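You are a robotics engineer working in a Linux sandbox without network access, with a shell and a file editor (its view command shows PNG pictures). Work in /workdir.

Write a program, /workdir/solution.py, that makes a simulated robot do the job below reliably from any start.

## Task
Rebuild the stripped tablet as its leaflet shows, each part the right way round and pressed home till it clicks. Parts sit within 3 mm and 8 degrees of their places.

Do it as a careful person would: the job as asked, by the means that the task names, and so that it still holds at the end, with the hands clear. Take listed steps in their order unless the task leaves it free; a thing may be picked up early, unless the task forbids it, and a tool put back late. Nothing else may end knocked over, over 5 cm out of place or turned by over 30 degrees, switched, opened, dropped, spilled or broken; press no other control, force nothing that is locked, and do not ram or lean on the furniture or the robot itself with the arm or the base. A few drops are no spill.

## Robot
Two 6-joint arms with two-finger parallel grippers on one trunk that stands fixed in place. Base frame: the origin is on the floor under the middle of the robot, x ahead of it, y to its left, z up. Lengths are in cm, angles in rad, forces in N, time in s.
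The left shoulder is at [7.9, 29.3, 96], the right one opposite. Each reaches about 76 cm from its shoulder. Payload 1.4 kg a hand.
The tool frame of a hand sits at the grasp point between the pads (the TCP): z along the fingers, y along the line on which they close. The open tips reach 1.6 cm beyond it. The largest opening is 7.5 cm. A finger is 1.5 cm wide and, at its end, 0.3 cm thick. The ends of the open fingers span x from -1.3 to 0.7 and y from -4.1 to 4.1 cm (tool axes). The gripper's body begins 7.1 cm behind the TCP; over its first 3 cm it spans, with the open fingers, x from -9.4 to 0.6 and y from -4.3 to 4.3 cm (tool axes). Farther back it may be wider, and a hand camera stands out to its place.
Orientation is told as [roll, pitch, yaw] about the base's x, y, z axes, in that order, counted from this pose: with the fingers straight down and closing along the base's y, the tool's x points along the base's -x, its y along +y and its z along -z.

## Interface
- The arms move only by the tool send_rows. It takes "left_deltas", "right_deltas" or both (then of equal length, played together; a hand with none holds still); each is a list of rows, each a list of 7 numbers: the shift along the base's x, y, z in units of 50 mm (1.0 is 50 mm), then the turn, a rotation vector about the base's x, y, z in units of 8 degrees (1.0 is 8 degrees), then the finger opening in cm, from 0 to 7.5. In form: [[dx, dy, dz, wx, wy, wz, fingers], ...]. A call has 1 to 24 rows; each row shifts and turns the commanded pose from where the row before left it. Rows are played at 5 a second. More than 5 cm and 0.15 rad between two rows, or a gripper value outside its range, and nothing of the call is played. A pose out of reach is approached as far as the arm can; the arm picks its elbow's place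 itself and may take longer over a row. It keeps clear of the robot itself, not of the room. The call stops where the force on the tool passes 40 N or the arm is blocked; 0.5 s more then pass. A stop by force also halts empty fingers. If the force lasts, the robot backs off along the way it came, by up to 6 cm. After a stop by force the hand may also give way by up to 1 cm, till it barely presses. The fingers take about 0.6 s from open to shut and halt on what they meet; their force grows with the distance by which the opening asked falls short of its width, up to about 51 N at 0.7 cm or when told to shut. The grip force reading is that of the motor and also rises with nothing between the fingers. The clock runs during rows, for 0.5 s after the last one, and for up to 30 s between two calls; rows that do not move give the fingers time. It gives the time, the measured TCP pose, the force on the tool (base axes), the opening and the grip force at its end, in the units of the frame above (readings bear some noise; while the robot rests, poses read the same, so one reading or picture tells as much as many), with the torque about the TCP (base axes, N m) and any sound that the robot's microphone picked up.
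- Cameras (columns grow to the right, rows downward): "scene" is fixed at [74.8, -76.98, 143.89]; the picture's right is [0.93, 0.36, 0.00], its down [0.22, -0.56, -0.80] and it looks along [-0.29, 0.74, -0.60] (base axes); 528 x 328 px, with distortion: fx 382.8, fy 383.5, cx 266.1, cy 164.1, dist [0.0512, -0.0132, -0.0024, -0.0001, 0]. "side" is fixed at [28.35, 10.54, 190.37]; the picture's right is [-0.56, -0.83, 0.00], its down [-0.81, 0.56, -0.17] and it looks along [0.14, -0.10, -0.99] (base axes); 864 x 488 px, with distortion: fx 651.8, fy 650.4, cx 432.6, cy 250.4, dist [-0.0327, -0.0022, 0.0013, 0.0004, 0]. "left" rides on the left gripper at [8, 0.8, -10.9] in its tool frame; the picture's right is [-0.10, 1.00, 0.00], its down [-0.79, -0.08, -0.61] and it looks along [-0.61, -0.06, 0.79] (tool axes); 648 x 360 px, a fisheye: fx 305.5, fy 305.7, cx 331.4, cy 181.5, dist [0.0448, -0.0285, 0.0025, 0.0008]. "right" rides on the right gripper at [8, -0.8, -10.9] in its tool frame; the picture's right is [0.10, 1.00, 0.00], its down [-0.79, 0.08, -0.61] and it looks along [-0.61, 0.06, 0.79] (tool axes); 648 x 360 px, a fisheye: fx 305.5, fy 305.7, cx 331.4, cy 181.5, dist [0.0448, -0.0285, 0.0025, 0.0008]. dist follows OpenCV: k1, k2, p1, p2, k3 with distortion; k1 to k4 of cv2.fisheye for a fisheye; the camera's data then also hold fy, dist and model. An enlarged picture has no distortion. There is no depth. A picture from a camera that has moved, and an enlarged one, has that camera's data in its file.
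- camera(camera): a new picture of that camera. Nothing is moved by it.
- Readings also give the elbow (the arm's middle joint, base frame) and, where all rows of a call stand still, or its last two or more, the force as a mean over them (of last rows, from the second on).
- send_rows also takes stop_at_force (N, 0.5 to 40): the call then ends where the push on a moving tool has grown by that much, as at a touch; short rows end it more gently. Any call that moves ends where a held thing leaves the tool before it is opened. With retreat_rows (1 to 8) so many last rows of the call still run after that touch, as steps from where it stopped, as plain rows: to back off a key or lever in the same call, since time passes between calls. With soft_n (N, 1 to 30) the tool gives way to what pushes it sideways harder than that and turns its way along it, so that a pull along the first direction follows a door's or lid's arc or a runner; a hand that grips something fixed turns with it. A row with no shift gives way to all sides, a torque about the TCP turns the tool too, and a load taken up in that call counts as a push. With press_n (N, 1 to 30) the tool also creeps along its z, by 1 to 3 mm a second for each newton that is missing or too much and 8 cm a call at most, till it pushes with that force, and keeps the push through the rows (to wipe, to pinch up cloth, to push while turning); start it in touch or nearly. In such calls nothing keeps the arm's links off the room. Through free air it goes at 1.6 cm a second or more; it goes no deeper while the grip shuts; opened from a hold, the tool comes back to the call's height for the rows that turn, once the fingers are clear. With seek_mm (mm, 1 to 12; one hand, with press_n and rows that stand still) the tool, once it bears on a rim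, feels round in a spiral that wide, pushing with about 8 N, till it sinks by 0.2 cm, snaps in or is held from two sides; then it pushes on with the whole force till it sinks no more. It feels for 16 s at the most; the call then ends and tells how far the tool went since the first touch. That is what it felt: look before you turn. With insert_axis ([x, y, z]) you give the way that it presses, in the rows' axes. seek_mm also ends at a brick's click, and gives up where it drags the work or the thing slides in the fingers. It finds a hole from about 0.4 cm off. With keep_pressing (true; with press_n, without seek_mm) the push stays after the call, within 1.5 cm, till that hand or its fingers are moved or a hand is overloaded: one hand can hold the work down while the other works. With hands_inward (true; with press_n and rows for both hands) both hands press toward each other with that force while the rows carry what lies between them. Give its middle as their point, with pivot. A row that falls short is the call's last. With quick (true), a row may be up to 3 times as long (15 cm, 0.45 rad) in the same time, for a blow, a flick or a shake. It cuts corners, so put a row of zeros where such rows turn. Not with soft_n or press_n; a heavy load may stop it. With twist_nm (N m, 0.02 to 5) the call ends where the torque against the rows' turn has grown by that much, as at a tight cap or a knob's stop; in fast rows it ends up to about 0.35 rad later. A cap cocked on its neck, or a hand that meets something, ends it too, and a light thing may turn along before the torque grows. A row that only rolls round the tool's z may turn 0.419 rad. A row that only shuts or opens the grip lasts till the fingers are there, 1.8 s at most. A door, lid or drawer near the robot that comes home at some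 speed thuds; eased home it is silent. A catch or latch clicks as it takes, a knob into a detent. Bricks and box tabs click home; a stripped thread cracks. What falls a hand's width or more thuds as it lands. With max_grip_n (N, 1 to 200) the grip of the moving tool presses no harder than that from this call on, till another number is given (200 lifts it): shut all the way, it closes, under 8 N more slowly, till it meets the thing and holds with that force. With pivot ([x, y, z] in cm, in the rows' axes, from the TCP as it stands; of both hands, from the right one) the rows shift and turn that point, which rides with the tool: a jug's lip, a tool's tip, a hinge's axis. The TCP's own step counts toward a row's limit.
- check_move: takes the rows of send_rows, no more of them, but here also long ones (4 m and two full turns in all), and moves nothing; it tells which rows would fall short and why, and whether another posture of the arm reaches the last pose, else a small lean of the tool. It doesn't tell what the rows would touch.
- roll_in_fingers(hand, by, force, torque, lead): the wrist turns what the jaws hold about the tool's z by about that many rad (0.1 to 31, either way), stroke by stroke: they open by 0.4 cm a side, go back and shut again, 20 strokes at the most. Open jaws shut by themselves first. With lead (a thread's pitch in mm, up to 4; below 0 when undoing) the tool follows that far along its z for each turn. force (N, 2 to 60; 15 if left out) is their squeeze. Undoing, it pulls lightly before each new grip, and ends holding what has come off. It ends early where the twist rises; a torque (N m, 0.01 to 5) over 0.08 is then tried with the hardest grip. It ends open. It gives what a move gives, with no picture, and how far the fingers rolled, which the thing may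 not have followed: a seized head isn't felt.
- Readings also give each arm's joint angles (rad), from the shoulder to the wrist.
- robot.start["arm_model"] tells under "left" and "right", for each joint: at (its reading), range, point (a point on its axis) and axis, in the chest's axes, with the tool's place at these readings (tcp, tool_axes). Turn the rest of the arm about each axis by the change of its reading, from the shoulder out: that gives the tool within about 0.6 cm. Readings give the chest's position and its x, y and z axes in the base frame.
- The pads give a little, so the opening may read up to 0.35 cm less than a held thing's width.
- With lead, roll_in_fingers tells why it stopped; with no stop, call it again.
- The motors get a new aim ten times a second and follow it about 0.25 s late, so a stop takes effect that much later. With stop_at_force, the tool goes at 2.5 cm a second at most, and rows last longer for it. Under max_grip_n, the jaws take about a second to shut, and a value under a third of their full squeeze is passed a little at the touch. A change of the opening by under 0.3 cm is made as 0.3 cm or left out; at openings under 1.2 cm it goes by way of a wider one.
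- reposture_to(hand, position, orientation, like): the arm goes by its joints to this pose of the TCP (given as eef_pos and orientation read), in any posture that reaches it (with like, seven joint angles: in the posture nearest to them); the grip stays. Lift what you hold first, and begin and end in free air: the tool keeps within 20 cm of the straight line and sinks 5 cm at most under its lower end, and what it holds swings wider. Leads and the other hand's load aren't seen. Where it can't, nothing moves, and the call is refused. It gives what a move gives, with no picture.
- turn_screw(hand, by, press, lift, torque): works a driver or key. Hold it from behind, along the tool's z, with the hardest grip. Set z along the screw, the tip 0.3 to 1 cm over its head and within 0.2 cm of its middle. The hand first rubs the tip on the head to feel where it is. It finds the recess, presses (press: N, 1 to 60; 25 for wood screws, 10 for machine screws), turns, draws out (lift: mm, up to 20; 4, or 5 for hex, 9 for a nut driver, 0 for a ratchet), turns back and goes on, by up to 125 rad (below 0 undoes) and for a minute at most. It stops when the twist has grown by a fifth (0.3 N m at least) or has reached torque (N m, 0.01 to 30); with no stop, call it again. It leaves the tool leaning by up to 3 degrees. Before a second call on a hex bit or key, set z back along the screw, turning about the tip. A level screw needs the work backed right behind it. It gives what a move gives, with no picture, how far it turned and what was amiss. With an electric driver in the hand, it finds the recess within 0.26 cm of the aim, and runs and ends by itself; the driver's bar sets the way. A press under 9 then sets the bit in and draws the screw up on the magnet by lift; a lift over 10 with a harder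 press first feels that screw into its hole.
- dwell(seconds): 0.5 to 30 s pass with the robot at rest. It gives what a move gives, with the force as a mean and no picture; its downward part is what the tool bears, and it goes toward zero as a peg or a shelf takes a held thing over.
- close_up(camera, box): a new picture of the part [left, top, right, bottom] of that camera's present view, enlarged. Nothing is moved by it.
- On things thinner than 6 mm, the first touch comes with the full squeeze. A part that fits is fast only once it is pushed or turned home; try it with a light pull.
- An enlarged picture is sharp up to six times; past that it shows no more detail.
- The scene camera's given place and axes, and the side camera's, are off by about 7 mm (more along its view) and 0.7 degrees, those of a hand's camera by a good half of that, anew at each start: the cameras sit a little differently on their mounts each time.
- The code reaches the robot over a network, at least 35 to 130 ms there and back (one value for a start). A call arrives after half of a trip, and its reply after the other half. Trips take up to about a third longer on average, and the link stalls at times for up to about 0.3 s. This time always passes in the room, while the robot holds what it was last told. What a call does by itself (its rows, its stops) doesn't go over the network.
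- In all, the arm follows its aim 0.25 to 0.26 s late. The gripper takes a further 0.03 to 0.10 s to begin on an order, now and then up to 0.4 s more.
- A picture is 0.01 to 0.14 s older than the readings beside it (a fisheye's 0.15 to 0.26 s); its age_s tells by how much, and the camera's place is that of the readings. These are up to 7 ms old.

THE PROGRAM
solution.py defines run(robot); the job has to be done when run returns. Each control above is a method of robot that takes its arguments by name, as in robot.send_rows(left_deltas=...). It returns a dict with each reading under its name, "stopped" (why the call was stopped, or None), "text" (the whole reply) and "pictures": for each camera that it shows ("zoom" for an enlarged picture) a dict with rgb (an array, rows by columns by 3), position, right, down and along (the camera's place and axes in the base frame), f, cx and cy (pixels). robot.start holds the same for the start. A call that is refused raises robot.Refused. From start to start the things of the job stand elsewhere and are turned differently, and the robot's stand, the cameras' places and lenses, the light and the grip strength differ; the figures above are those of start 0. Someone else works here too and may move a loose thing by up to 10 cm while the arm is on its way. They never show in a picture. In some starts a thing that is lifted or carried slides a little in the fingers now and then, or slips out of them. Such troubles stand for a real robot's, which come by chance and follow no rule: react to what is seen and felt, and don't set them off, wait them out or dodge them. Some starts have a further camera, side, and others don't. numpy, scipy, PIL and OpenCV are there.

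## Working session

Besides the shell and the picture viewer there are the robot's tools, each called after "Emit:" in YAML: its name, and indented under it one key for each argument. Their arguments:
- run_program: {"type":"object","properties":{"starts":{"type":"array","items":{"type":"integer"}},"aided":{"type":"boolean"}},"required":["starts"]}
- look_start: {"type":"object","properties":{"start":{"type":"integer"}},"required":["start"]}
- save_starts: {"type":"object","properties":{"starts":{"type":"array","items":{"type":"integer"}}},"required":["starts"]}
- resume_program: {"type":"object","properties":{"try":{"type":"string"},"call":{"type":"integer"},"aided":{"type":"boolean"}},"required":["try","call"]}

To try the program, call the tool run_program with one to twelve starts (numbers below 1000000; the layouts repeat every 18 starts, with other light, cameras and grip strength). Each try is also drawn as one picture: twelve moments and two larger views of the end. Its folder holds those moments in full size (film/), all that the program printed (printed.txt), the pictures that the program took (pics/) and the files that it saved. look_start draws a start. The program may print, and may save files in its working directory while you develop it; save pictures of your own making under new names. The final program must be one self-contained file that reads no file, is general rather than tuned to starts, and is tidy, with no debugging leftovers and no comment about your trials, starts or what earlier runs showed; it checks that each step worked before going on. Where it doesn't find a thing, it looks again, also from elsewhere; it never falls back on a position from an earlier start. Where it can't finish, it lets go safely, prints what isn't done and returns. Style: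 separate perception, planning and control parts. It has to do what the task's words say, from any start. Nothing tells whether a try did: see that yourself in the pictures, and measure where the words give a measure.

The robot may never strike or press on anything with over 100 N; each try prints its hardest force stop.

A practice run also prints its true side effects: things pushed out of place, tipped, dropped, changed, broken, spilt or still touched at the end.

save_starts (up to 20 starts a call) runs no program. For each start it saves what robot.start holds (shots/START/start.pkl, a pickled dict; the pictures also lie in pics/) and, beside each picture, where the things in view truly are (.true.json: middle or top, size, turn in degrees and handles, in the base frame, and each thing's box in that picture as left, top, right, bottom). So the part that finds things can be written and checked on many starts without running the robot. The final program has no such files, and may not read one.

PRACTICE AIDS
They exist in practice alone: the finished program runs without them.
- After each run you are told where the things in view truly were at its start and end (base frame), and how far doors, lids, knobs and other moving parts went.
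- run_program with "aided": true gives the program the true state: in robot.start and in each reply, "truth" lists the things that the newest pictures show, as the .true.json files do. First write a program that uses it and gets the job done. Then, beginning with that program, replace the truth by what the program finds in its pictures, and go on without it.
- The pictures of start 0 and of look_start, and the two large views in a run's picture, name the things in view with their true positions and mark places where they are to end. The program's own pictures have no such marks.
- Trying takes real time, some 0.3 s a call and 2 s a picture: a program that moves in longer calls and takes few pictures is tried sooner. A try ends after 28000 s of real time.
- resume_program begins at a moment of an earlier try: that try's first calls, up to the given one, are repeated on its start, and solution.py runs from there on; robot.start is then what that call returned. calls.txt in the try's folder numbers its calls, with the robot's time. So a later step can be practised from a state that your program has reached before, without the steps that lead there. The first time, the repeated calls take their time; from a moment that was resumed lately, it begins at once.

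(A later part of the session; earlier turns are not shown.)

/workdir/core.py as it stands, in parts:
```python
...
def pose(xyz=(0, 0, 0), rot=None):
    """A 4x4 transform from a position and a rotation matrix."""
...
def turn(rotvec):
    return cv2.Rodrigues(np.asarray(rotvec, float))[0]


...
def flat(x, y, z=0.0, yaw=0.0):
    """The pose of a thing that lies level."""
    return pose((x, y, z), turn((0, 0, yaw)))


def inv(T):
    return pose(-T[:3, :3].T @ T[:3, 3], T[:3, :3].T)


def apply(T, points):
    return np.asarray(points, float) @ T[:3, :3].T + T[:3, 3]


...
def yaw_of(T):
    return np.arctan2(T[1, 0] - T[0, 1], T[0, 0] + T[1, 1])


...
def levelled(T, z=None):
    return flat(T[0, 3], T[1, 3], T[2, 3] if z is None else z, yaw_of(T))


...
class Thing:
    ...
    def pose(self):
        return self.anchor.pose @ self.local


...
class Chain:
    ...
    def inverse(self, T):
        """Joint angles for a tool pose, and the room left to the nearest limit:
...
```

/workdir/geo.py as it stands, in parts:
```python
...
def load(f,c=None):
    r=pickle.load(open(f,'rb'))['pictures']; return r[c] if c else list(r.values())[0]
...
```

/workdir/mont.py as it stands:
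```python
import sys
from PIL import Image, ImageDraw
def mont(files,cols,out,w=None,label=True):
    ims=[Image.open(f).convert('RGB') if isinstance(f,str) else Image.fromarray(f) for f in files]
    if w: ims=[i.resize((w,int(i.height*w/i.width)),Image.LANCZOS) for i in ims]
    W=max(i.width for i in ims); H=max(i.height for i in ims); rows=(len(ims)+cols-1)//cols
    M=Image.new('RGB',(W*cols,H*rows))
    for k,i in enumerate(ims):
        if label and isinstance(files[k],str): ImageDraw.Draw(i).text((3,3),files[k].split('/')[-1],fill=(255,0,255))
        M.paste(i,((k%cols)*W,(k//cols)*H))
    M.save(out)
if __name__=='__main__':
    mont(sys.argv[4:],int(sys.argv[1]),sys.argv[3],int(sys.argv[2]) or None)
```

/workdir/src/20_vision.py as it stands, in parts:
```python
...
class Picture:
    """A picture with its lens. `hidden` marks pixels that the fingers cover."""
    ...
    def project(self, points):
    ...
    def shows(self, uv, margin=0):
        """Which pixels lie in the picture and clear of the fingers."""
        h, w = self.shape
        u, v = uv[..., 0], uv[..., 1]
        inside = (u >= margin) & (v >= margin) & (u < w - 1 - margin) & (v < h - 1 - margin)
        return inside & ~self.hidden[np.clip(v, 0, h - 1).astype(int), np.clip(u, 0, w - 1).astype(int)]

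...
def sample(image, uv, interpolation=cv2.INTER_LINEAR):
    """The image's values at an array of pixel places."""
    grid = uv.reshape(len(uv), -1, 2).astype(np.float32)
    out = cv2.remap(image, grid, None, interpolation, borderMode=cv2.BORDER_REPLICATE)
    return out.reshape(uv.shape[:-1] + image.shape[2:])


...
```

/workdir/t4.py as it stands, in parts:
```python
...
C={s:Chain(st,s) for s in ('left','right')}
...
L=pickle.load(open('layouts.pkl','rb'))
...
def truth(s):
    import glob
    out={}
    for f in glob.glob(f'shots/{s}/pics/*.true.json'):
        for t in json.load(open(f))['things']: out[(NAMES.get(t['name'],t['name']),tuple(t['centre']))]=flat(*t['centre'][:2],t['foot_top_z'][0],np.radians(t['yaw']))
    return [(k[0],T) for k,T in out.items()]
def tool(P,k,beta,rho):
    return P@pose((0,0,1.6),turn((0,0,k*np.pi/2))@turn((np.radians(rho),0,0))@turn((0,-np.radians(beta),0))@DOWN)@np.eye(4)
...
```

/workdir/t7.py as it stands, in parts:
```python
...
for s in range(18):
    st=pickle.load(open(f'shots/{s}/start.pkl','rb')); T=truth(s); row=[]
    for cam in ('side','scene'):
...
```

```bash
cd /workdir && cat ba.py; echo -----; cat t4.py; echo ----; cat solution.py; ls runs
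```

```text
from show import *
from scipy.spatial import cKDTree
import sys,glob,collections
np.set_printoptions(precision=3,suppress=True,linewidth=200)
def ba(items,group,fixed=(),sd=.08):
    """items: (picture, pose of group frame); group: [(name,local)]. returns per-block deltas"""
    idx={}
    def P(k): return idx.setdefault(k,len(idx))
    rowsets=[]; G=[(MODELS[k],L) for k,L in group]; trees={k:cKDTree(MODELS[k].points+MODELS[k].lower[:,None]*[0,0,1e-4]) for k,_ in group}; sc=[]
    for p,T in items:
        r=fit(p,G,T,(2,2,2,.1,.1,.1),slack=.25); T=r.pose; sc.append(r.score)
        e=find_edges(p,[(m,T@L) for m,L in G],[],1,6)
        if e is None or r.score<.3: continue
        uv=p.project(e.points); gaps=e.places-(uv*e.normals).sum(1)[:,None]; w=e.strength/(1+(gaps/2.5)**2)**2; c=w.argmax(1)[:,None]
        gap=np.take_along_axis(gaps,c,1)[:,0]; st=np.take_along_axis(e.strength,c,1)[:,0]
        pull=np.stack([((p.project(e.points+.01*a)-uv)*e.normals).sum(1)/.01 for a in T[:3,:3].T],1); local=apply(inv(T),e.points)
        Jp=np.c_[pull,np.cross(local,pull)]; ent=[]
        for b,(k,L) in enumerate(group):
            sel=np.flatnonzero(e.body==b)
            if not len(sel): continue
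            M=MODELS[k]; pts=apply(inv(L),local[sel]); ii=trees[k].query(pts)[1]; pl=pull[sel]@L[:3,:3]
            for i,j,pt,g in zip(sel,ii,pts,pl):
                o=M.owner[j]; B=M.blocks[o]; ol=B.foot if M.lower[j] else B.outline; lo,hi=ol.min(0),ol.max(0); s=(pt[:2]-lo)/(hi-lo)
                ent+=[(i,P((k,o,'x')),g[0]),(i,P((k,o,'y')),g[1]),(i,P((k,o,'w')),g[0]*(s[0]-.5)),(i,P((k,o,'h')),g[1]*(s[1]-.5)),(i,P((k,'z',round(pt[2],3)+0.)),g[2])]
                if b: ent+=[(i,P((k,b,'X')),g[0]),(i,P((k,b,'Y')),g[1]),(i,P((k,b,'A')),g[1]*pt[0]-g[0]*pt[1]),(i,P(('all','Z',0)),g[2])]
        rowsets.append((Jp,np.array(ent),gap,st))
    from scipy.sparse import csr_matrix,diags
    n=len(idx); x=np.zeros(n); keys=list(idx); pri=np.array([1/1e-3**2 if k in fixed or (k[1]==0 and k[2] in 'xy' and k[0]!='shell') or (k[1]=='z' and k[2]==0) else 1/sd**2 for k in keys]); ps=[np.zeros(6) for _ in rowsets]
    As=[csr_matrix((E[:,2],(E[:,0].astype(int),E[:,1].astype(int))),shape=(len(g),n)) for _,E,g,_ in rowsets]
    for tol in (3,2,1.5,1,1,.8):
        H=np.diag(pri); g=np.zeros(n); tmp=[]
        for (Jp,E,gap,st),A,dp in zip(rowsets,As,ps):
            w=st/(1+((gap-A@x-Jp@dp)/tol)**2)**2/9; Hp=np.linalg.inv(Jp.T@(Jp*w[:,None])+np.eye(6)*1e-3); C=A.T@(Jp*w[:,None])
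            H+=(A.T@diags(w)@A).toarray()-C@Hp@C.T; g+=A.T@(w*gap)-C@Hp@(Jp.T@(w*gap)); tmp.append((Hp,w))
        x=np.linalg.solve(H,g); ps=[Hp@(r[0].T@(w*(r[2]-A@x))) for (Hp,w),r,A in zip(tmp,rowsets,As)]
    print('pictures',len(rowsets),'mean score %.3f'%np.mean(sc)); return dict(zip(keys,zip(x,np.sqrt(np.diag(np.linalg.inv(H))))))
def report(R,group,thr=.018,skip=lambda k,o:False):
    for k in dict.fromkeys(k for k,_ in group):
        M=MODELS[k]; out=['z%.2f%+.3f'%(key[2],v[0]) for key,v in R.items() if key[0]==k and key[1]=='z' and key[2]!=0]
        for b,(kk,_) in enumerate(group):
            if kk==k and (k,b,'X') in R: out.append('off(%.2f %.2f %.3f)'%tuple(R[(k,b,c)][0] for c in 'XYA'))
        for o,B in enumerate(M.blocks):
            if (k,o,'x') not in R or skip(k,o): continue
            d=np.array([R[(k,o,c)][0] for c in 'xywh']); lo,hi=B.foot.min(0),B.foot.max(0)
            if (abs(d)*[1,1,.6,.6]).max()>thr: out.append('[%d %s>%s]'%(o,' '.join('%.2f'%v for v in np.r_[(lo+hi)/2,hi-lo]),' '.join('%+.2f'%v for v in d)))
        print(k,':',' '.join(out))
    if ('all','Z',0) in R: print('Z',R[('all','Z',0)])
def items(run,name,ns):
    for n in ns:
        p,d,fits=loadtr(run,n)
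        if fits[0][1][0][0]==name and fits[0][3]>.4: yield p,fits[0][1][0][1]
if __name__=='__main__':
  ns=[n for n in range(1,147) if not 102<=n<=115]
  for name in sys.argv[1:]:
    g=[(name,np.eye(4))]+[(k,flat(x,y,PEDESTAL)) for k,x,y in TRAYS.get(name,[]) if k!='battery']
    it=list(items('runs/017_start10',name,ns))
    if name=='small tray': it+=list(items('runs/013_start10',name,range(140,176,3)))[:4]
    R=ba(it,g); M=MODELS[name]
    report(R,g,skip=lambda k,o:MODELS[k].blocks[o].outline is not MODELS[k].blocks[o].foot)
    for k in ('shell','main board'):
        W=[(o,B) for o,B in enumerate(MODELS[k].blocks) if B.outline is not B.foot and (k,o,'x') in R]
        if W: print(k,'walls',' '.join('%d(%.1f,%.1f):%+.2f,%+.2f'%(o,*B.foot.mean(0),R[(k,o,'x')][0],R[(k,o,'y')][0]) for o,B in W if max(abs(R[(k,o,'x')][0]),abs(R[(k,o,'y')][0]))>.02),'size',np.median([sorted([R[(k,o,'w')][0],R[(k,o,'h')][0]],key=lambda v:0)[::1 if np.ptp(B.foot[:,0])>.2 else -1] for o,B in W],0))
-----
from vt import *
import json
st=pickle.load(open('shots/0/start.pkl','rb'))
C={s:Chain(st,s) for s in ('left','right')}
if __name__=='__main__':
  for s,c in C.items():
    for k in range(3):
        q=np.random.uniform([-1,0,.5,0,1,-2],[1,1,2,1,2,2]); print(np.abs(c.inverse(c.forward(q))[0]-q).max(),np.abs(c.solve(c.forward(q))-q).max())
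L=pickle.load(open('layouts.pkl','rb'))
NAMES={'tablet main board':'main board','tablet socket board':'socket board','large shield can':'large can','small shield can':'small can','copper heat sink':'heat sink','tablet ribbon':'ribbon','vibration motor':'motor','tablet speaker':'speaker','tablet battery':'battery'}
def truth(s):
    import glob
    out={}
    for f in glob.glob(f'shots/{s}/pics/*.true.json'):
        for t in json.load(open(f))['things']: out[(NAMES.get(t['name'],t['name']),tuple(t['centre']))]=flat(*t['centre'][:2],t['foot_top_z'][0],np.radians(t['yaw']))
    return [(k[0],T) for k,T in out.items()]
def tool(P,k,beta,rho):
    return P@pose((0,0,1.6),turn((0,0,k*np.pi/2))@turn((np.radians(rho),0,0))@turn((0,-np.radians(beta),0))@DOWN)@np.eye(4)
def best(kind,poses,side):
    w,h=MODELS[kind].size[:2]
    if kind=='cover': w,h=2.5,9
    opts=[]
    for rho in (0,5,-5,10,-10,15,-15,20,-20,25,-25,30,-30):
      for beta in (0,10,-10,20,-20,30,35,40):
        for k in range(4):
            if (h if k%2==0 else w)>6.5: continue
            if all(C[side].inverse(tool(P,k,beta,rho))[1]>.7 for P in poses): opts.append((abs(rho)*3+abs(beta),k,beta,rho))
      if opts and abs(rho)*3>min(opts)[0]: break
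    return min(opts) if opts else None
if __name__=='__main__':
  for s in range(18):
    S=levelled(L[s]['shell'],74.55); T=truth(s)+[('cover',levelled(L[s]['cover'],76))]; row=[]
    for seat in SEATS:
        P=[P for k,P in T if k==seat.kind]
        if not P: continue
        P=P[0]; G=S@flat(*seat.at)
        o=[(best(seat.kind,[P,G],side),side) for side in C]; o=[x for x in o if x[0]]
        f=lambda o:'%s%d/%d'%(min(o)[1][0],min(o)[0][2],min(o)[0][3]) if o else 'NONE'
        txt=f(o)
        if not o or min(o)[0][0]>=30:
            a,b=[[(x,side) for side in C for x in [best(seat.kind,[Q],side)] if x] for Q in (P,G)]
            txt+='[%s>%s]'%(f(a),f(b))
        row.append(seat.kind[:2]+seat.kind.split()[-1][:1]+':'+txt)
    print(s,S[:2,3].round(0),' '.join(row),flush=True)
----
import sys; sys.path.insert(0,'/workdir')
from common import *
def up(T,h): return flat(0,0,h)@T
def run(robot):
    robot=Spy(robot); S,arms,A=setup(robot); rng=np.random.default_rng(0)
    pic=Picture(robot.start['pictures']['side']); g=[(MODELS['cover'],np.eye(4))]
    T=search(pic,pic.told,g,np.array([55,40,74.2]),25,np.radians(np.arange(-180,180,6)),2)[0][1]; A['cover']=Anchor(T); S.add('cover',A['cover'])
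    b=[t for t in robot.truth if 'battery' in t['name']][0]; A['battery']=Anchor(flat(*b['centre'][:2],74.2,np.radians(b['yaw']))); S.add('battery',A['battery'])
    def tour(side,name,spots,n,h):
        a=arms[side]; an=A[name]; first=True
        for xy in spots:
            got=0
            for yaw,pitch in zip(rng.permutation(np.arange(-100,101,20)),rng.permutation([-15,-5,0,5,10,15,20,25,30,33,35])):
                T=pose(apply(an.pose,(*xy,h)),turn((0,0,np.radians(yaw)))@turn((0,-np.radians(pitch),0))@DOWN)
                q,m=a.chain.inverse(T@inv(HAND))
                if m<2 or (T@a.mount)[0,3]<23 or abs(q[4]-1.57)>.7: continue
                a.travel(a.belief.joints(up(T,3),an),84); S.sight(a,a.picture(),an,slack=1.)
                a.glide(a.belief.joints(T,an)); S.sight(a,a.picture(),an); got+=1
                if got==n: break
    park=lambda s,sg: arms[s].travel(arms[s].chain.solve(pose((30,35*sg,90),DOWN)),86)
    tour('right','shell',[(8,4),(8,-3),(0,5),(0,-5)],3,2); tour('right','large tray',[(x,y) for k,x,y in TRAYS['large tray'] if k!='battery'],3,3); park('right',-1)
    tour('left','shell',[(-8,4),(-8,-3),(-2,5)],3,2); tour('left','small tray',[(x,y) for k,x,y in TRAYS['small tray']][::2],4,3)
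    tour('left','battery',[(0,0)],5,2.5); tour('left','cover',[(0,0),(0,0),(-7,4),(7,-4)],3,5.5)
002_start10
004_start10
005_start10
005_start3
006_start10
007_start10
007_start21
008_start10
009_start10
010_start10
011_start10
011_start28
012_start10
012_start28
013_start10
014_start3
015_start2
016_start2
017_start10
```

View /workdir/start0/pics/000_side.png

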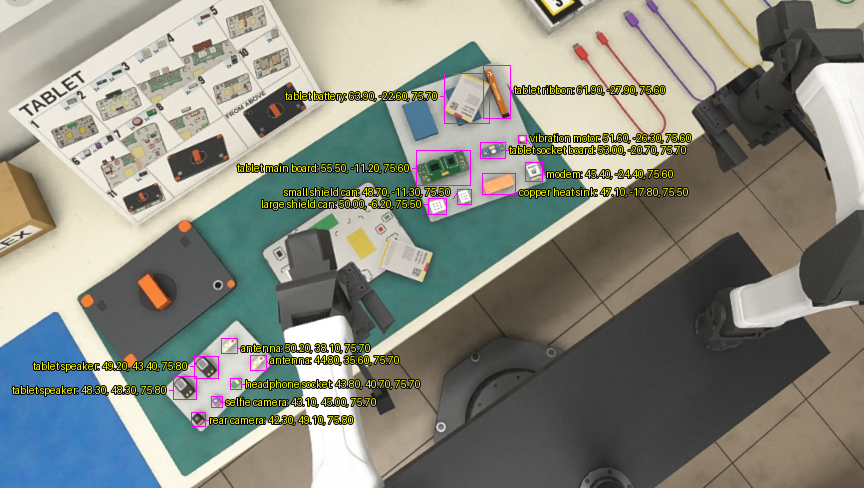

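View /workdir/start0/pics/000_scene.png

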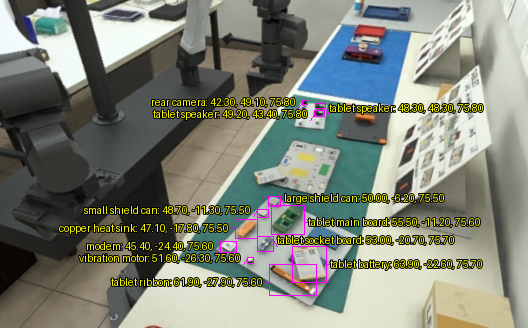

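```bash
cd /workdir && time python ba.py shell 'large tray' 'small tray' battery cover; cat vt.py; grep -n "" alltrue.txt | sed -n 1,20p | cut -c1-200
```

```text
pictures 44 mean score 0.909
shell : z0.14-0.006 z0.07-0.047 z0.14-0.017 z-0.35-0.019 [1 0.00 0.00 23.60 15.60>-0.00 +0.01 -0.04 -0.04]
shell walls  size [0.008 0.013]
pictures 48 mean score 0.720
large tray : z-0.40+0.075 z0.80-0.138 [1 -9.30 -10.35 1.60 1.20>+0.07 -0.00 +0.04 +0.00] [2 -4.10 -10.35 0.80 1.20>+0.11 -0.01 +0.05 +0.00] [3 2.60 -10.35 4.60 1.20>-0.02 -0.00 -0.01 +0.00] [4 9.50 -10.35 1.20 2.00>-0.11 -0.01 +0.06 +0.01] [5 -5.84 -3.85 8.20 3.00>-0.03 -0.00 -0.01 +0.00] [6 3.96 -3.85 3.40 0.80>-0.01 -0.12 -0.03 +0.06] [7 9.80 -3.85 0.80 0.80>+0.01 +0.01 +0.09 +0.10] [9 2.10 6.50 4.60 7.40>+0.00 +0.02 -0.01 -0.01] [10 8.60 6.50 0.80 9.70>+0.01 +0.03 +0.17 -0.01]
large can : z0.30-0.027 off(0.00 -0.00 0.001) [0 0.00 0.00 2.60 2.20>+0.00 +0.00 -0.01 -0.04]
small can : z0.30-0.027 off(0.01 -0.00 0.001) [0 0.00 0.00 1.80 2.20>+0.00 +0.00 -0.03 -0.04]
heat sink : z0.25+0.017 off(0.00 0.00 0.000)
modem : z0.15+0.013 z0.42-0.020 off(-0.00 0.00 0.001) [0 0.00 0.00 2.20 3.00>-0.00 +0.00 -0.04 +0.01] [1 -0.90 -1.25 0.12 0.38>+0.01 -0.03 -0.00 -0.01] [2 -0.70 -1.25 0.12 0.38>+0.01 -0.03 -0.00 -0.01] [3 -0.50 -1.25 0.12 0.38>+0.01 -0.03 -0.01 -0.01] [4 -0.30 -1.25 0.12 0.38>+0.01 -0.03 -0.00 -0.00] [5 -0.10 -1.25 0.12 0.38>+0.01 -0.03 -0.00 -0.00] [6 0.10 -1.25 0.12 0.38>+0.01 -0.03 -0.01 -0.00] [7 0.30 -1.25 0.12 0.38>+0.01 -0.03 -0.00 -0.00] [8 0.50 -1.25 0.12 0.38>+0.01 -0.02 -0.01 -0.01] [9 0.70 -1.25 0.12 0.38>+0.01 -0.02 -0.01 -0.01] [10 0.90 -1.25 0.12 0.38>+0.02 -0.02 -0.00 -0.02] [12 0.02 0.00 0.80 0.88>+0.01 +0.03 -0.01 -0.01]
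main board : z0.16+0.084 z0.29+0.026 off(-0.02 -0.00 -0.000) [1 0.00 0.00 5.80 3.80>+0.00 +0.03 -0.00 +0.02] [3 1.80 0.60 1.05 1.15>+0.00 -0.03 -0.01 -0.01] [4 0.00 -1.22 1.30 0.55>-0.00 -0.03 +0.00 +0.01]
socket board : z0.16+0.052 z0.55-0.049 off(-0.01 0.00 0.000) [2 0.00 -0.44 0.86 0.68>+0.01 +0.02 -0.02 -0.03]
motor : z0.50-0.035 off(0.01 0.01 -0.001)
ribbon : z0.40-0.060 z0.35-0.001 off(0.01 0.02 0.001) [2 0.00 0.00 1.20 9.30>-0.00 +0.01 +0.02 +0.03] [3 0.00 3.88 0.84 0.85>+0.00 +0.00 +0.03 +0.03]
Z (np.float64(-0.07973889612739572), np.float64(0.00632302150399054))
main board walls 5(-0.4,-0.6):-0.01,+0.07 6(-2.4,-0.6):-0.01,+0.06 10(0.0,0.6):-0.05,+0.01 11(1.8,-0.6):-0.00,+0.06 size [ 0.011 -0.046]
pictures 12 mean score 0.869
small tray : z-0.40+0.093 [1 -7.25 -3.30 0.80 0.90>+0.05 -0.01 +0.03 +0.01] [2 -3.00 -3.30 0.80 0.80>-0.02 -0.01 -0.01 +0.00] [3 1.35 -3.30 0.80 0.80>+0.10 +0.01 +0.05 -0.09] [4 6.55 -3.30 1.80 0.80>+0.05 +0.04 +0.02 -0.02] [5 -5.40 2.45 1.00 2.60>+0.14 +0.03 +0.08 -0.01] [6 -0.40 2.45 1.00 2.60>+0.14 +0.02 +0.07 -0.01] [7 5.00 2.45 1.80 0.80>+0.05 +0.05 +0.03 -0.02]
rear camera : z0.70+0.007 off(-0.01 -0.00 -0.001)
selfie camera : z0.55-0.021 off(-0.00 -0.01 -0.001)
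headphone socket : z0.60-0.017 off(0.00 -0.01 0.000)
antenna : z0.55-0.014 off(0.01 -0.01 0.000) off(0.01 -0.01 -0.001)
speaker : z0.70+0.027 off(-0.01 -0.00 -0.000) off(-0.00 -0.00 -0.000) [1 0.00 0.72 1.56 1.66>+0.00 +0.03 -0.02 -0.01] [2 0.00 0.16 1.10 0.11>-0.00 +0.03 -0.01 -0.00] [3 0.00 0.39 1.10 0.11>-0.00 +0.04 -0.01 -0.00] [4 0.00 0.62 1.10 0.11>-0.00 +0.03 -0.01 +0.01] [5 0.00 0.86 1.10 0.11>-0.00 +0.03 -0.01 -0.00] [6 0.00 1.09 1.10 0.11>-0.00 +0.03 -0.01 -0.00] [7 0.00 1.32 1.10 0.11>-0.00 +0.04 -0.01 +0.00] [8 -0.36 -1.42 0.37 0.36>-0.00 +0.03 +0.00 -0.01] [9 0.36 -1.42 0.37 0.36>-0.00 +0.03 +0.00 -0.01]
Z (np.float64(-0.07189715509775542), np.float64(0.010245173956504343))
pictures 7 mean score 0.914
battery : z0.70-0.056 [1 0.00 3.94 5.42 0.33>+0.03 +0.00 -0.00 -0.00] [3 0.00 3.95 1.60 0.50>+0.02 +0.01 +0.01 +0.01]
pictures 24 mean score 0.594
cover : z1.20-0.063 z1.25+0.006 z3.80-0.225 z1.30+0.059 [0 0.00 0.00 24.00 16.00>-0.00 +0.00 +0.01 +0.09] [1 -10.80 -6.80 2.00 2.00>+0.02 -0.07 -0.00 -0.01] [2 10.80 -6.80 2.00 2.00>-0.03 -0.04 +0.02 +0.02] [3 10.80 6.80 2.00 2.00>-0.05 -0.00 -0.00 +0.02] [4 -9.20 -5.30 1.40 0.12>+0.01 +0.06 +0.00 +0.01] [5 -9.20 -5.00 1.40 0.12>+0.01 +0.06 -0.00 +0.01] [6 -9.20 -4.70 1.40 0.12>+0.00 +0.05 -0.00 +0.01] [7 -9.20 -4.40 1.40 0.12>+0.00 +0.04 -0.01 +0.01] [8 -9.20 -4.10 1.40 0.12>+0.00 +0.03 -0.01 +0.00] [9 -9.20 -3.80 1.40 0.12>-0.00 +0.03 -0.00 +0.00] [10 9.20 -5.30 1.40 0.12>+0.02 -0.01 -0.00 +0.01] [11 9.20 -5.00 1.40 0.12>+0.01 -0.02 -0.00 +0.01] [12 9.20 -4.70 1.40 0.12>+0.01 -0.02 -0.01 +0.01] [13 9.20 -4.40 1.40 0.12>+0.01 -0.02 -0.00 +0.01] [14 9.20 -4.10 1.40 0.12>+0.01 -0.02 -0.00 +0.01] [15 9.20 -3.80 1.40 0.12>+0.01 -0.02 -0.00 +0.01] [16 -11.20 7.20 1.20 1.20>+0.07 -0.02 -0.02 -0.02] [17 -9.20 5.60 1.68 1.68>-0.04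 -0.02 +0.01 +0.01] [18 -9.20 5.60 1.30 1.30>-0.04 -0.00 -0.00 -0.01] [19 0.00 0.00 2.50 6.40>-0.00 +0.02 +0.02 +0.01]
from core import *
import pickle,time
from PIL import Image
from mont import mont
def loadpic(f,c=None):
    r=pickle.load(open(f,'rb'))['pictures']; return Picture(r[c] if c else list(r.values())[0])
def overlay(pic,group,context=(),up=1,reach=4):
    im=cv2.resize(pic.rgb.astype(np.uint8),None,fx=up,fy=up,interpolation=cv2.INTER_CUBIC)
    im[cv2.resize(pic.hidden.astype(np.uint8),None,fx=up,fy=up)>0]+=np.uint8([40,0,0])
    e=find_edges(pic,list(group),list(context),1,reach)
    if e is None: return im
    uv=pic.project(e.points); gaps=e.places-(uv*e.normals).sum(1)[:,None]; hit=((abs(gaps)<1.5)&(e.strength>0)).any(1)
    for (u,v),h in zip(uv,hit):
        u,v=int(round((u+.5)*up-.5)),int(round((v+.5)*up-.5))
        im[max(v-(up>1),0):v+1,max(u-(up>1),0):u+1]=(0,255,0) if h else (255,0,255)
        if not h: im[v:v+2,u:u+2]=(255,0,255)
    return im
def tray_group(name,skip=('battery',)):
    return [(MODELS[name],np.eye(4))]+[(MODELS[k],flat(x,y,PEDESTAL)) for k,x,y in TRAYS[name] if k not in skip]
def acquire(pic,group,W,reach=4,density=4,yr=.16,sig=(2,2,2,.1,.1,.1)):
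    c=search(pic,pic.told,group,W[:3,3],reach,yaw_of(W)+np.arange(-yr,yr+.01,.08),density)
    fs=[fit(pic,group,inv(pic.told)@T,sig,slack=.9) for s,T in c[:2]]
    k=int(np.argmax([f.count*f.score for f in fs])); return c[k][0],fs[k]
1:===== 0 ['scene', 'right', 'left', 'side'] [35.49, 17.5, 95.25] [26.36, -45.76, 98.35] [-0.01, -0.01, 96.01]
2:   antenna [44.8, 35.6, 75.7] [2.8, 1.0, 0.6] -80.0 0 {'foot_top_z': [75.4, 75.9]}
3:   antenna [50.2, 38.1, 75.7] [2.8, 1.0, 0.6] -80.0 0 {'foot_top_z': [75.4, 75.9]}
4:   copper heat sink [47.1, -17.8, 75.5] [5.6, 2.2, 0.3] -104.0 0 {'foot_top_z': [75.4, 75.7]}
5:   headphone socket [43.8, 40.7, 75.7] [1.6, 1.0, 0.6] -80.0 0 {'foot_top_z': [75.4, 76.0]}
6:   large shield can [50.0, -6.2, 75.5] [2.6, 2.2, 0.3] -104.0 0 {'foot_top_z': [75.4, 75.7]}
7:   modem [45.4, -24.4, 75.6] [2.2, 3.0, 0.4] -104.0 0 {'foot_top_z': [75.4, 75.8]}
8:   rear camera [42.3, 49.1, 75.8] [1.4, 1.9, 0.7] -80.0 0 {'foot_top_z': [75.4, 76.1]}
9:   selfie camera [43.1, 45.0, 75.7] [1.1, 1.6, 0.6] -80.0 0 {'foot_top_z': [75.4, 75.9]}
10:   small shield can [48.7, -11.3, 75.5] [1.8, 2.2, 0.3] -104.0 0 {'foot_top_z': [75.4, 75.7]}
11:   tablet battery [63.9, -22.6, 75.7] [5.6, 8.4, 0.7] 30.0 0 {'foot_top_z': [75.4, 76.1]}
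12:   tablet main board [55.5, -11.2, 75.6] [9.2, 4.0, 0.3] -104.0 0 {'foot_top_z': [75.4, 75.7]}
13:   tablet ribbon [61.9, -27.9, 75.6] [1.4, 10.7, 0.4] -106.0 0 {'foot_top_z': [75.4, 75.8]}
14:   tablet socket board [53.0, -20.7, 75.7] [4.4, 1.6, 0.6] -104.0 0 {'foot_top_z': [75.4, 76.0]}
15:   tablet speaker [48.3, 48.3, 75.8] [2.0, 3.6, 0.7] -80.0 0 {'foot_top_z': [75.4, 76.1]}
16:   tablet speaker [49.2, 43.4, 75.8] [2.0, 3.6, 0.7] -80.0 0 {'foot_top_z': [75.4, 76.1]}
17:   vibration motor [51.6, -26.3, 75.6] [1.3, 1.3, 0.5] -104.0 0 {'foot_top_z': [75.4, 75.9]}
18:===== 1 ['scene', 'right', 'left', 'side'] [35.77, 47.93, 95.37] [31.96, -23.39, 98.1] [-0.01, -0.0, 96.0]
19:   antenna [26.3, 35.7, 75.7] [2.8, 1.0, 0.6] -94.0 0 {'foot_top_z': [75.4, 75.9]}
20:   antenna [32.1, 36.8, 75.7] [2.8, 1.0, 0.6] -94.0 0 {'foot_top_z': [75.4, 75.9]}
real	0m14.868s
user	0m15.037s
sys	0m0.895s
```

```bash
cd /workdir && ls runs/017_start10 | head; grep -i -m5 "reach" runs/017_start10/calls.txt | cut -c1-400; grep -i -m3 "STOP" runs/01[3-7]*/printed.txt | cut -c1-400; head -c 600 runs/017_start10/calls.txt; echo; grep -v "^   #" runs/014_start3/printed.txt | tail -40 | cut -c1-220
```

```text
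calls.txt
film
film.png
pics
printed.txt
solution.py
tr
runs/013_start10/printed.txt:STOP stopped in row 3 (right hand): the arm was blocked (hand on something outside); the commanded pose is now the measured one
runs/013_start10/printed.txt:STOP stopped in row 3 (right hand): the arm was blocked (hand on something outside); the commanded pose is now the measured one
runs/013_start10/printed.txt:STOP stopped in row 3 (right hand): the arm was blocked (hand on something outside); the commanded pose is now the measured one
runs/015_start2/printed.txt:STOP stopped in row 1 (right hand): the arm was blocked (hand on something outside); the commanded pose is now the measured one
runs/015_start2/printed.txt:STOP stopped in row 1 (right hand): the arm was blocked (hand on something outside); the commanded pose is now the measured one
runs/015_start2/printed.txt:    ['clock: 39.2', 'right_eef_pos: [60.9, -3.9, 75.55]', 'right_ft_force: [-22.3, -9.8, 15.8]', "right joints allow a turn about the tool's z of: [2.269, -1.92]", 'stops so far: 7', 'stopped in row 1 (right hand): the arm was blocked (hand on something outside); the commanded pose is now the measured one']
runs/016_start2/printed.txt:STOP stopped in row 3 (right hand): the force on the tool passed its limit at 40 N (the readings are from after the stop); the commanded pose is now the measured one
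runs/016_start2/printed.txt:STOP stopped in row 5 (right hand): the arm was blocked (hand on something outside); the commanded pose is now the measured one
runs/017_start10/printed.txt:STOP stopped in row 23 (left hand): the force on the tool passed its limit at 40 N (the readings are from after the stop); the commanded pose is now the measured one
1 1.6 s reposture_to
2 5.4 s send_rows
3 5.4 s close_up
4 6.8 s send_rows
5 6.9 s close_up
6 8.5 s send_rows
7 8.6 s close_up
8 12.5 s send_rows
9 13.3 s reposture_to
10 17.3 s send_rows
11 17.4 s close_up
12 18.8 s send_rows
13 18.9 s close_up
14 21.9 s send_rows
15 21.9 s close_up
16 26.2 s send_rows
17 26.3 s close_up
18 28.1 s send_rows
19 28.1 s close_up
20 33.5 s send_rows
21 33.5 s close_up
22 35.3 s send_rows
23 35.3 s close_up
24 40.7 s send_rows
25 40.8 s close_up
26 42.5 s send_rows
27 42.5 s close_up
28 47.6 s send_rows
29 47.7 s close_up
30 49.4 s send_rows
31 49.5 s close_up
32 5
left mount [ 0.118  0.044 -0.301]
12.177458906337868
8.849405073504322
-2.750379175614288
-4.177167613742341
```

```bash
cd /workdir && cat runs/016_start2/solution.py; grep -v "^   #" runs/016_start2/printed.txt | tail -30 | cut -c1-260
```

```text
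import sys; sys.path.insert(0,'/workdir')
from common import *
def up(T,h): return flat(0,0,h)@T
def run(robot):
    robot=Spy(robot); S,arms,A=setup(robot,('right',)); sh=A['shell']; a=arms['right']; core.TRACE=lambda *x:None
    a.fingers(0); point=(sh.pose@flat(3,4.2))[:3,3]
    T=pose(point,turn((0,0,.45))@turn((0,-np.radians(38),0))@DOWN); print(point,a.chain.inverse(a.chain.forward(a.belief.joints(T,sh))))
    def land():
        a.travel(a.belief.joints(up(T,1.2),sh),78); S.sight(a,a.picture(),sh); a.sink(a.hand(sh)[2,3]-point[2]+.4); return a.q.copy(),a.hand(sh)[:3,3]
    def rep(tag):
        S.sight(a,a.picture(),sh); print(tag,'F',a.force,'dq',a.q-q0,'moved',a.hand(sh)[:3,3]-p0,'cart %.1f'%np.linalg.norm(a.command[:3,3]-a.tool[:3,3]),'t %.1f'%robot.clock)
    def raw(n,**k):
        r=robot.send_rows(right_deltas=[[0,0,0,0,0,0,0]]*n,**k); a.read(r); print('   ',[l[:70] for l in r['text'].splitlines() if not l.startswith(('left','right_j','right j','right_el','chest','right_or','right_w','right_g','right_ee','right_ft'))])
    q0,p0=land(); rep('touch')
    raw(24,press_n=30,insert_axis=[0,0,-1],keep_pressing=True) if 0 else None
    for i in range(3):
        try: raw(20,press_n=30,keep_pressing=True); rep('press_n')
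        except robot.Refused as e: print(e)
    a.recover()
    q0,p0=land(); aims=[a.pushing(np.array([0,0,-F]),point) for F in range(0,50)]
    a.ramp(aims[12],3); rep('12')
    raw(20,press_n=30,keep_pressing=True); rep('12+press_n'); raw(20,press_n=30,keep_pressing=True); rep('12+press_n'); a.recover()
    q0,p0=land(); aims=[a.pushing(np.array([0,0,-F]),point) for F in range(0,50)]
    for F in (12,14,16,18,20,22,24):
        ok=a.ramp(aims[F],1); rep(F)
        if not ok: break
    q0,p0=land(); aims=[a.pushing(np.array([0,0,-F]),point) for F in range(0,50)]
    a.ramp(aims[12],3); rep('12'); t=robot.clock
    print(a.send([aims[20],aims[28],aims[28],aims[20],aims[12]])); rep('28 short')
right mount [-0.647  0.195  0.566]
[63.313 -4.891 74.55 ] (array([ 0.39 ,  1.217,  0.83 ,  0.447,  1.483, -0.075]), np.float64(2.226828489770803))
touch F [ 0.9  0.1 -0.3] dq [0. 0. 0. 0. 0. 0.] moved [0. 0. 0.] cart 1.8 t 17.8
    ['clock: 20.6', 'right_mean force: [-3.13, -1.18, 0.22]', 'right_still pressing with: 30', 'right hand out of reach, approached as far as the arm can: row 8 (row ']
press_n F [-1.5 -0.9  0. ] dq [ 0.001  0.29  -0.56   0.19   0.     0.001] moved [4.051 1.725 0.201] cart 4.1 t 20.6
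    ['clock: 21.9', 'right_still pressing with: 30', 'right hand out of reach, approached as far as the arm can: row 1 (row ']
press_n F [-1.3 -1.3  3.5] dq [ 0.001  0.289 -0.568  0.192  0.001  0.002] moved [2.223 0.519 0.13 ] cart 4.2 t 21.9
    ['clock: 23.2', 'right_still pressing with: 30', 'right hand out of reach, approached as far as the arm can: row 1 (row ']
press_n F [-0.6 -0.9  1.2] dq [ 0.002  0.315 -0.569  0.203  0.001  0.002] moved [ 1.461  0.279 -1.626] cart 4.4 t 23.2
12 F [-4.6 -1.7 14.4] dq [ 0.    -0.005  0.068 -0.018  0.005 -0.002] moved [-1.113 -0.514 -1.906] cart 10.4 t 32.0
    ['clock: 34.0', 'right_mean force: [-6.29, -2.84, 15.12]', 'right_still pressing with: 30', 'right hand out of reach, approached as far as the arm can: row 4 (row ']
12+press_n F [-4.9 -3.1 16.9] dq [ 0.     0.176 -0.225  0.169  0.005 -0.001] moved [-2.247 -0.929 -4.603] cart 7.6 t 34.0
    ['clock: 35.2', 'right_still pressing with: 30', 'right hand out of reach, approached as far as the arm can: row 1 (row ']
12+press_n F [-4.6 -2.3 19.1] dq [ 0.     0.141 -0.22   0.105  0.005 -0.001] moved [-0.159 -0.164 -2.041] cart 10.9 t 35.2
STOP stopped in row 3 (right hand): the force on the tool passed its limit at 40 N (the readings are from after the stop); the commanded pose is now the measured one
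12 F [3.1 1.4 0.1] dq [ 0.    -0.219  0.384 -0.104  0.    -0.   ] moved [-3.139 -1.149  0.973] cart 1.5 t 45.6
12 F [-5.  -2.7 12.3] dq [ 0.     0.012  0.039 -0.005  0.004 -0.002] moved [-1.047 -0.478 -2.049] cart 9.8 t 52.4
STOP stopped in row 5 (right hand): the arm was blocked (hand on something outside); the commanded pose is now the measured one
False
28 short F [3.5 1.7 0. ] dq [ 0.    -0.203  0.391 -0.078  0.001 -0.002] moved [-4.285 -1.6   -0.382] cart 1.2 t 56.7
```

```bash
cd /workdir && cat > t8.py <<'E'
from t4 import *
def hand(P,k,beta,rho,off):
    R=turn((0,0,k*np.pi/2)); return P@pose(R@[off,0,0],R@turn((np.radians(rho),0,0))@turn((0,-np.radians(beta),0))@DOWN)@inv(HAND)
def need(P,offs,betas=(0,10,-10,20,-20,-30,30,35),m=.6):
    out={}
    for side in C:
        for r in range(0,40,2):
            ok=[(k,b,o) for rho in {r,-r} for k in (0,2) for b in betas for o in offs if C[side].inverse(hand(P,k,b,rho,o))[1]>m]
            if ok: out[side[0]]=(r,ok[0]); break
    return out
for s in range(18):
    S=levelled(L[s]['shell'],74.55); P=[P for k,P in truth(s) if k=='main board'][0]; G=S@flat(0,5.4)
    print(s,'pick',P[:2,3],round(np.degrees(yaw_of(P))),need(P,(0,2,-2,3.4,-3.4)),'seat',G[:2,3].round(0),need(G,(0,2,-2,3.4,-3.4)))
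print(C['left'].points,C['left'].wrist,C['left'].tool[:3,3],C['left'].limits)
E
python t8.py
```

```text
0 pick [ 55.5 -11.2] -104 {'l': (16, (0, 35, -3.4)), 'r': (0, (0, -10, 3.4))} seat [58. 12.] {'l': (0, (0, 30, -2)), 'r': (18, (2, 35, -3.4))}
1 pick [ 35.1 -15.2] -90 {'l': (0, (0, 10, -2)), 'r': (0, (0, 0, 0))} seat [44.  8.] {'l': (0, (0, 0, 0)), 'r': (0, (2, 10, -2))}
2 pick [ 58.3 -27.3] -102 {'r': (0, (0, 0, 0))} seat [63.  0.] {'l': (12, (2, -30, 3.4)), 'r': (14, (0, -20, 3.4))}
3 pick [ 41.5 -26.3] -87 {'l': (8, (0, 35, -3.4)), 'r': (0, (0, 0, 0))} seat [54. -2.] {'l': (0, (0, 30, -2)), 'r': (0, (0, 0, 2))}
4 pick [ 45.9 -16.8] -90 {'l': (0, (0, 30, -3.4)), 'r': (0, (0, 0, 0))} seat [59.  8.] {'l': (0, (2, -20, 2)), 'r': (8, (0, -30, 3.4))}
5 pick [ 42.6 -27.5] -86 {'l': (16, (0, 35, -3.4)), 'r': (0, (0, 0, 0))} seat [48. -1.] {'l': (0, (0, 10, -2)), 'r': (0, (0, -10, 3.4))}
6 pick [ 43.2 -22.1] -94 {'l': (4, (0, 35, -3.4)), 'r': (0, (0, 0, 0))} seat [54.  3.] {'l': (0, (0, 20, -2)), 'r': (0, (0, -10, 3.4))}
7 pick [47.2 -3.1] -84 {'l': (0, (0, 10, -2)), 'r': (0, (0, 0, 0))} seat [48. 15.] {'l': (0, (0, 0, 0)), 'r': (0, (2, 35, -3.4))}
8 pick [ 47.4 -23.1] -117 {'l': (24, (0, 35, -3.4)), 'r': (0, (0, -10, 2))} seat [48.  4.] {'l': (0, (0, 0, 0)), 'r': (0, (0, -30, 3.4))}
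9 pick [ 38.3 -20.9] -95 {'l': (0, (0, 30, -2)), 'r': (0, (0, 0, 0))} seat [44.  3.] {'l': (0, (0, 0, 0)), 'r': (0, (2, 0, -2))}
10 pick [ 34.  -19.3] -82 {'l': (0, (0, 20, -2)), 'r': (0, (0, 0, 0))} seat [44.  8.] {'l': (0, (0, 0, 0)), 'r': (0, (2, 10, -2))}
11 pick [ 56.6 -19.5] -96 {'l': (30, (0, 35, -3.4)), 'r': (0, (0, 0, 0))} seat [62.  4.] {'l': (10, (2, -30, 2)), 'r': (16, (0, -20, 3.4))}
12 pick [ 43.5 -16.3] -65 {'l': (0, (0, 20, -3.4)), 'r': (0, (0, 0, 0))} seat [54. 13.] {'l': (0, (0, 0, 0)), 'r': (8, (2, 35, -3.4))}
13 pick [ 46.2 -27.2] -60 {'r': (0, (0, 0, 0))} seat [59.  4.] {'l': (0, (2, -30, 3.4)), 'r': (4, (0, -30, 3.4))}
14 pick [43.7 -5.9] -84 {'l': (0, (0, 10, 0)), 'r': (0, (0, 0, 0))} seat [42. 17.] {'l': (0, (0, 0, 0)), 'r': (0, (2, 20, -3.4))}
15 pick [51.3 -5.1] -85 {'l': (0, (0, 20, -3.4)), 'r': (0, (0, 0, 0))} seat [59. 18.] {'l': (2, (0, 20, 0)), 'r': (34, (2, 35, -3.4))}
16 pick [41.1 -8.9] -104 {'l': (0, (0, 10, 0)), 'r': (0, (2, 0, 0))} seat [45. 14.] {'l': (0, (0, 0, 0)), 'r': (0, (2, 30, 0))}
17 pick [ 47.5 -29.6] -89 {'l': (38, (0, 35, -3.4)), 'r': (0, (0, 0, 0))} seat [58. -0.] {'l': (0, (2, -30, 2)), 'r': (0, (0, -30, 0))}
[[  5.996       29.9888      91.92      ]
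 [  7.99862241  29.99070781  96.01      ]
 [  7.99918502  29.98289132 122.40958222]
 [  2.00394543  29.98685562 146.90945185]
 [ -1.94025193  29.99396674 154.3095841 ]
 [  2.00097792  26.47220471 154.30976933]] [  2.00097792  29.99396674 154.3095841 ] [  6.40264097  13.36888232 154.30741379] [[-2.58309  3.01942]
 [-1.53589  2.05949]
 [ 0.03491  3.05433]
 [-1.53589  1.53589]
 [ 0.03491  3.10669]
 [-2.05949  2.05949]]
```

```bash
cd /workdir && ls shots | sort -n | tr '\n' ' '; cat mont.py; cat > t9.py <<'E'
from vt import *
import sys
ims=[]
for s in range(18):
    st=pickle.load(open(f'shots/{s}/start.pkl','rb')); cam='side' if 'side' in st['pictures'] else 'scene'
    p=Picture(st['pictures'][cam]); d=4.5
    X,Y=np.meshgrid(85-np.arange(int(68*d))/d,68-np.arange(int(115*d))/d,indexing='ij')
    uv=p.project(apply(inv(p.told),np.stack([X,Y,np.full_like(X,75.2)],-1)))
    im=(sample(p.rgb,uv,cv2.INTER_CUBIC)*p.shows(uv)[...,None]).clip(0,255).astype(np.uint8).copy(); cv2.putText(im,f'{s} {cam}',(3,16),0,.6,(255,0,0),2); ims.append(im)
mont(ims[:9],3,'v/a.png',None); mont(ims[9:],3,'v/b.png',None)
E
python t9.py
```

```text
0 1 2 3 4 5 6 7 8 9 10 11 12 13 14 15 16 17 18 19 20 21 22 23 36 37 38 39 100 101 102 103 1004 1005 5006 77777 500001 900002 import sys
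from PIL import Image, ImageDraw
def mont(files,cols,out,w=None,label=True):
    ims=[Image.open(f).convert('RGB') if isinstance(f,str) else Image.fromarray(f) for f in files]
    if w: ims=[i.resize((w,int(i.height*w/i.width)),Image.LANCZOS) for i in ims]
    W=max(i.width for i in ims); H=max(i.height for i in ims); rows=(len(ims)+cols-1)//cols
    M=Image.new('RGB',(W*cols,H*rows))
    for k,i in enumerate(ims):
        if label and isinstance(files[k],str): ImageDraw.Draw(i).text((3,3),files[k].split('/')[-1],fill=(255,0,255))
        M.paste(i,((k%cols)*W,(k//cols)*H))
    M.save(out)
if __name__=='__main__':
    mont(sys.argv[4:],int(sys.argv[1]),sys.argv[3],int(sys.argv[2]) or None)
```

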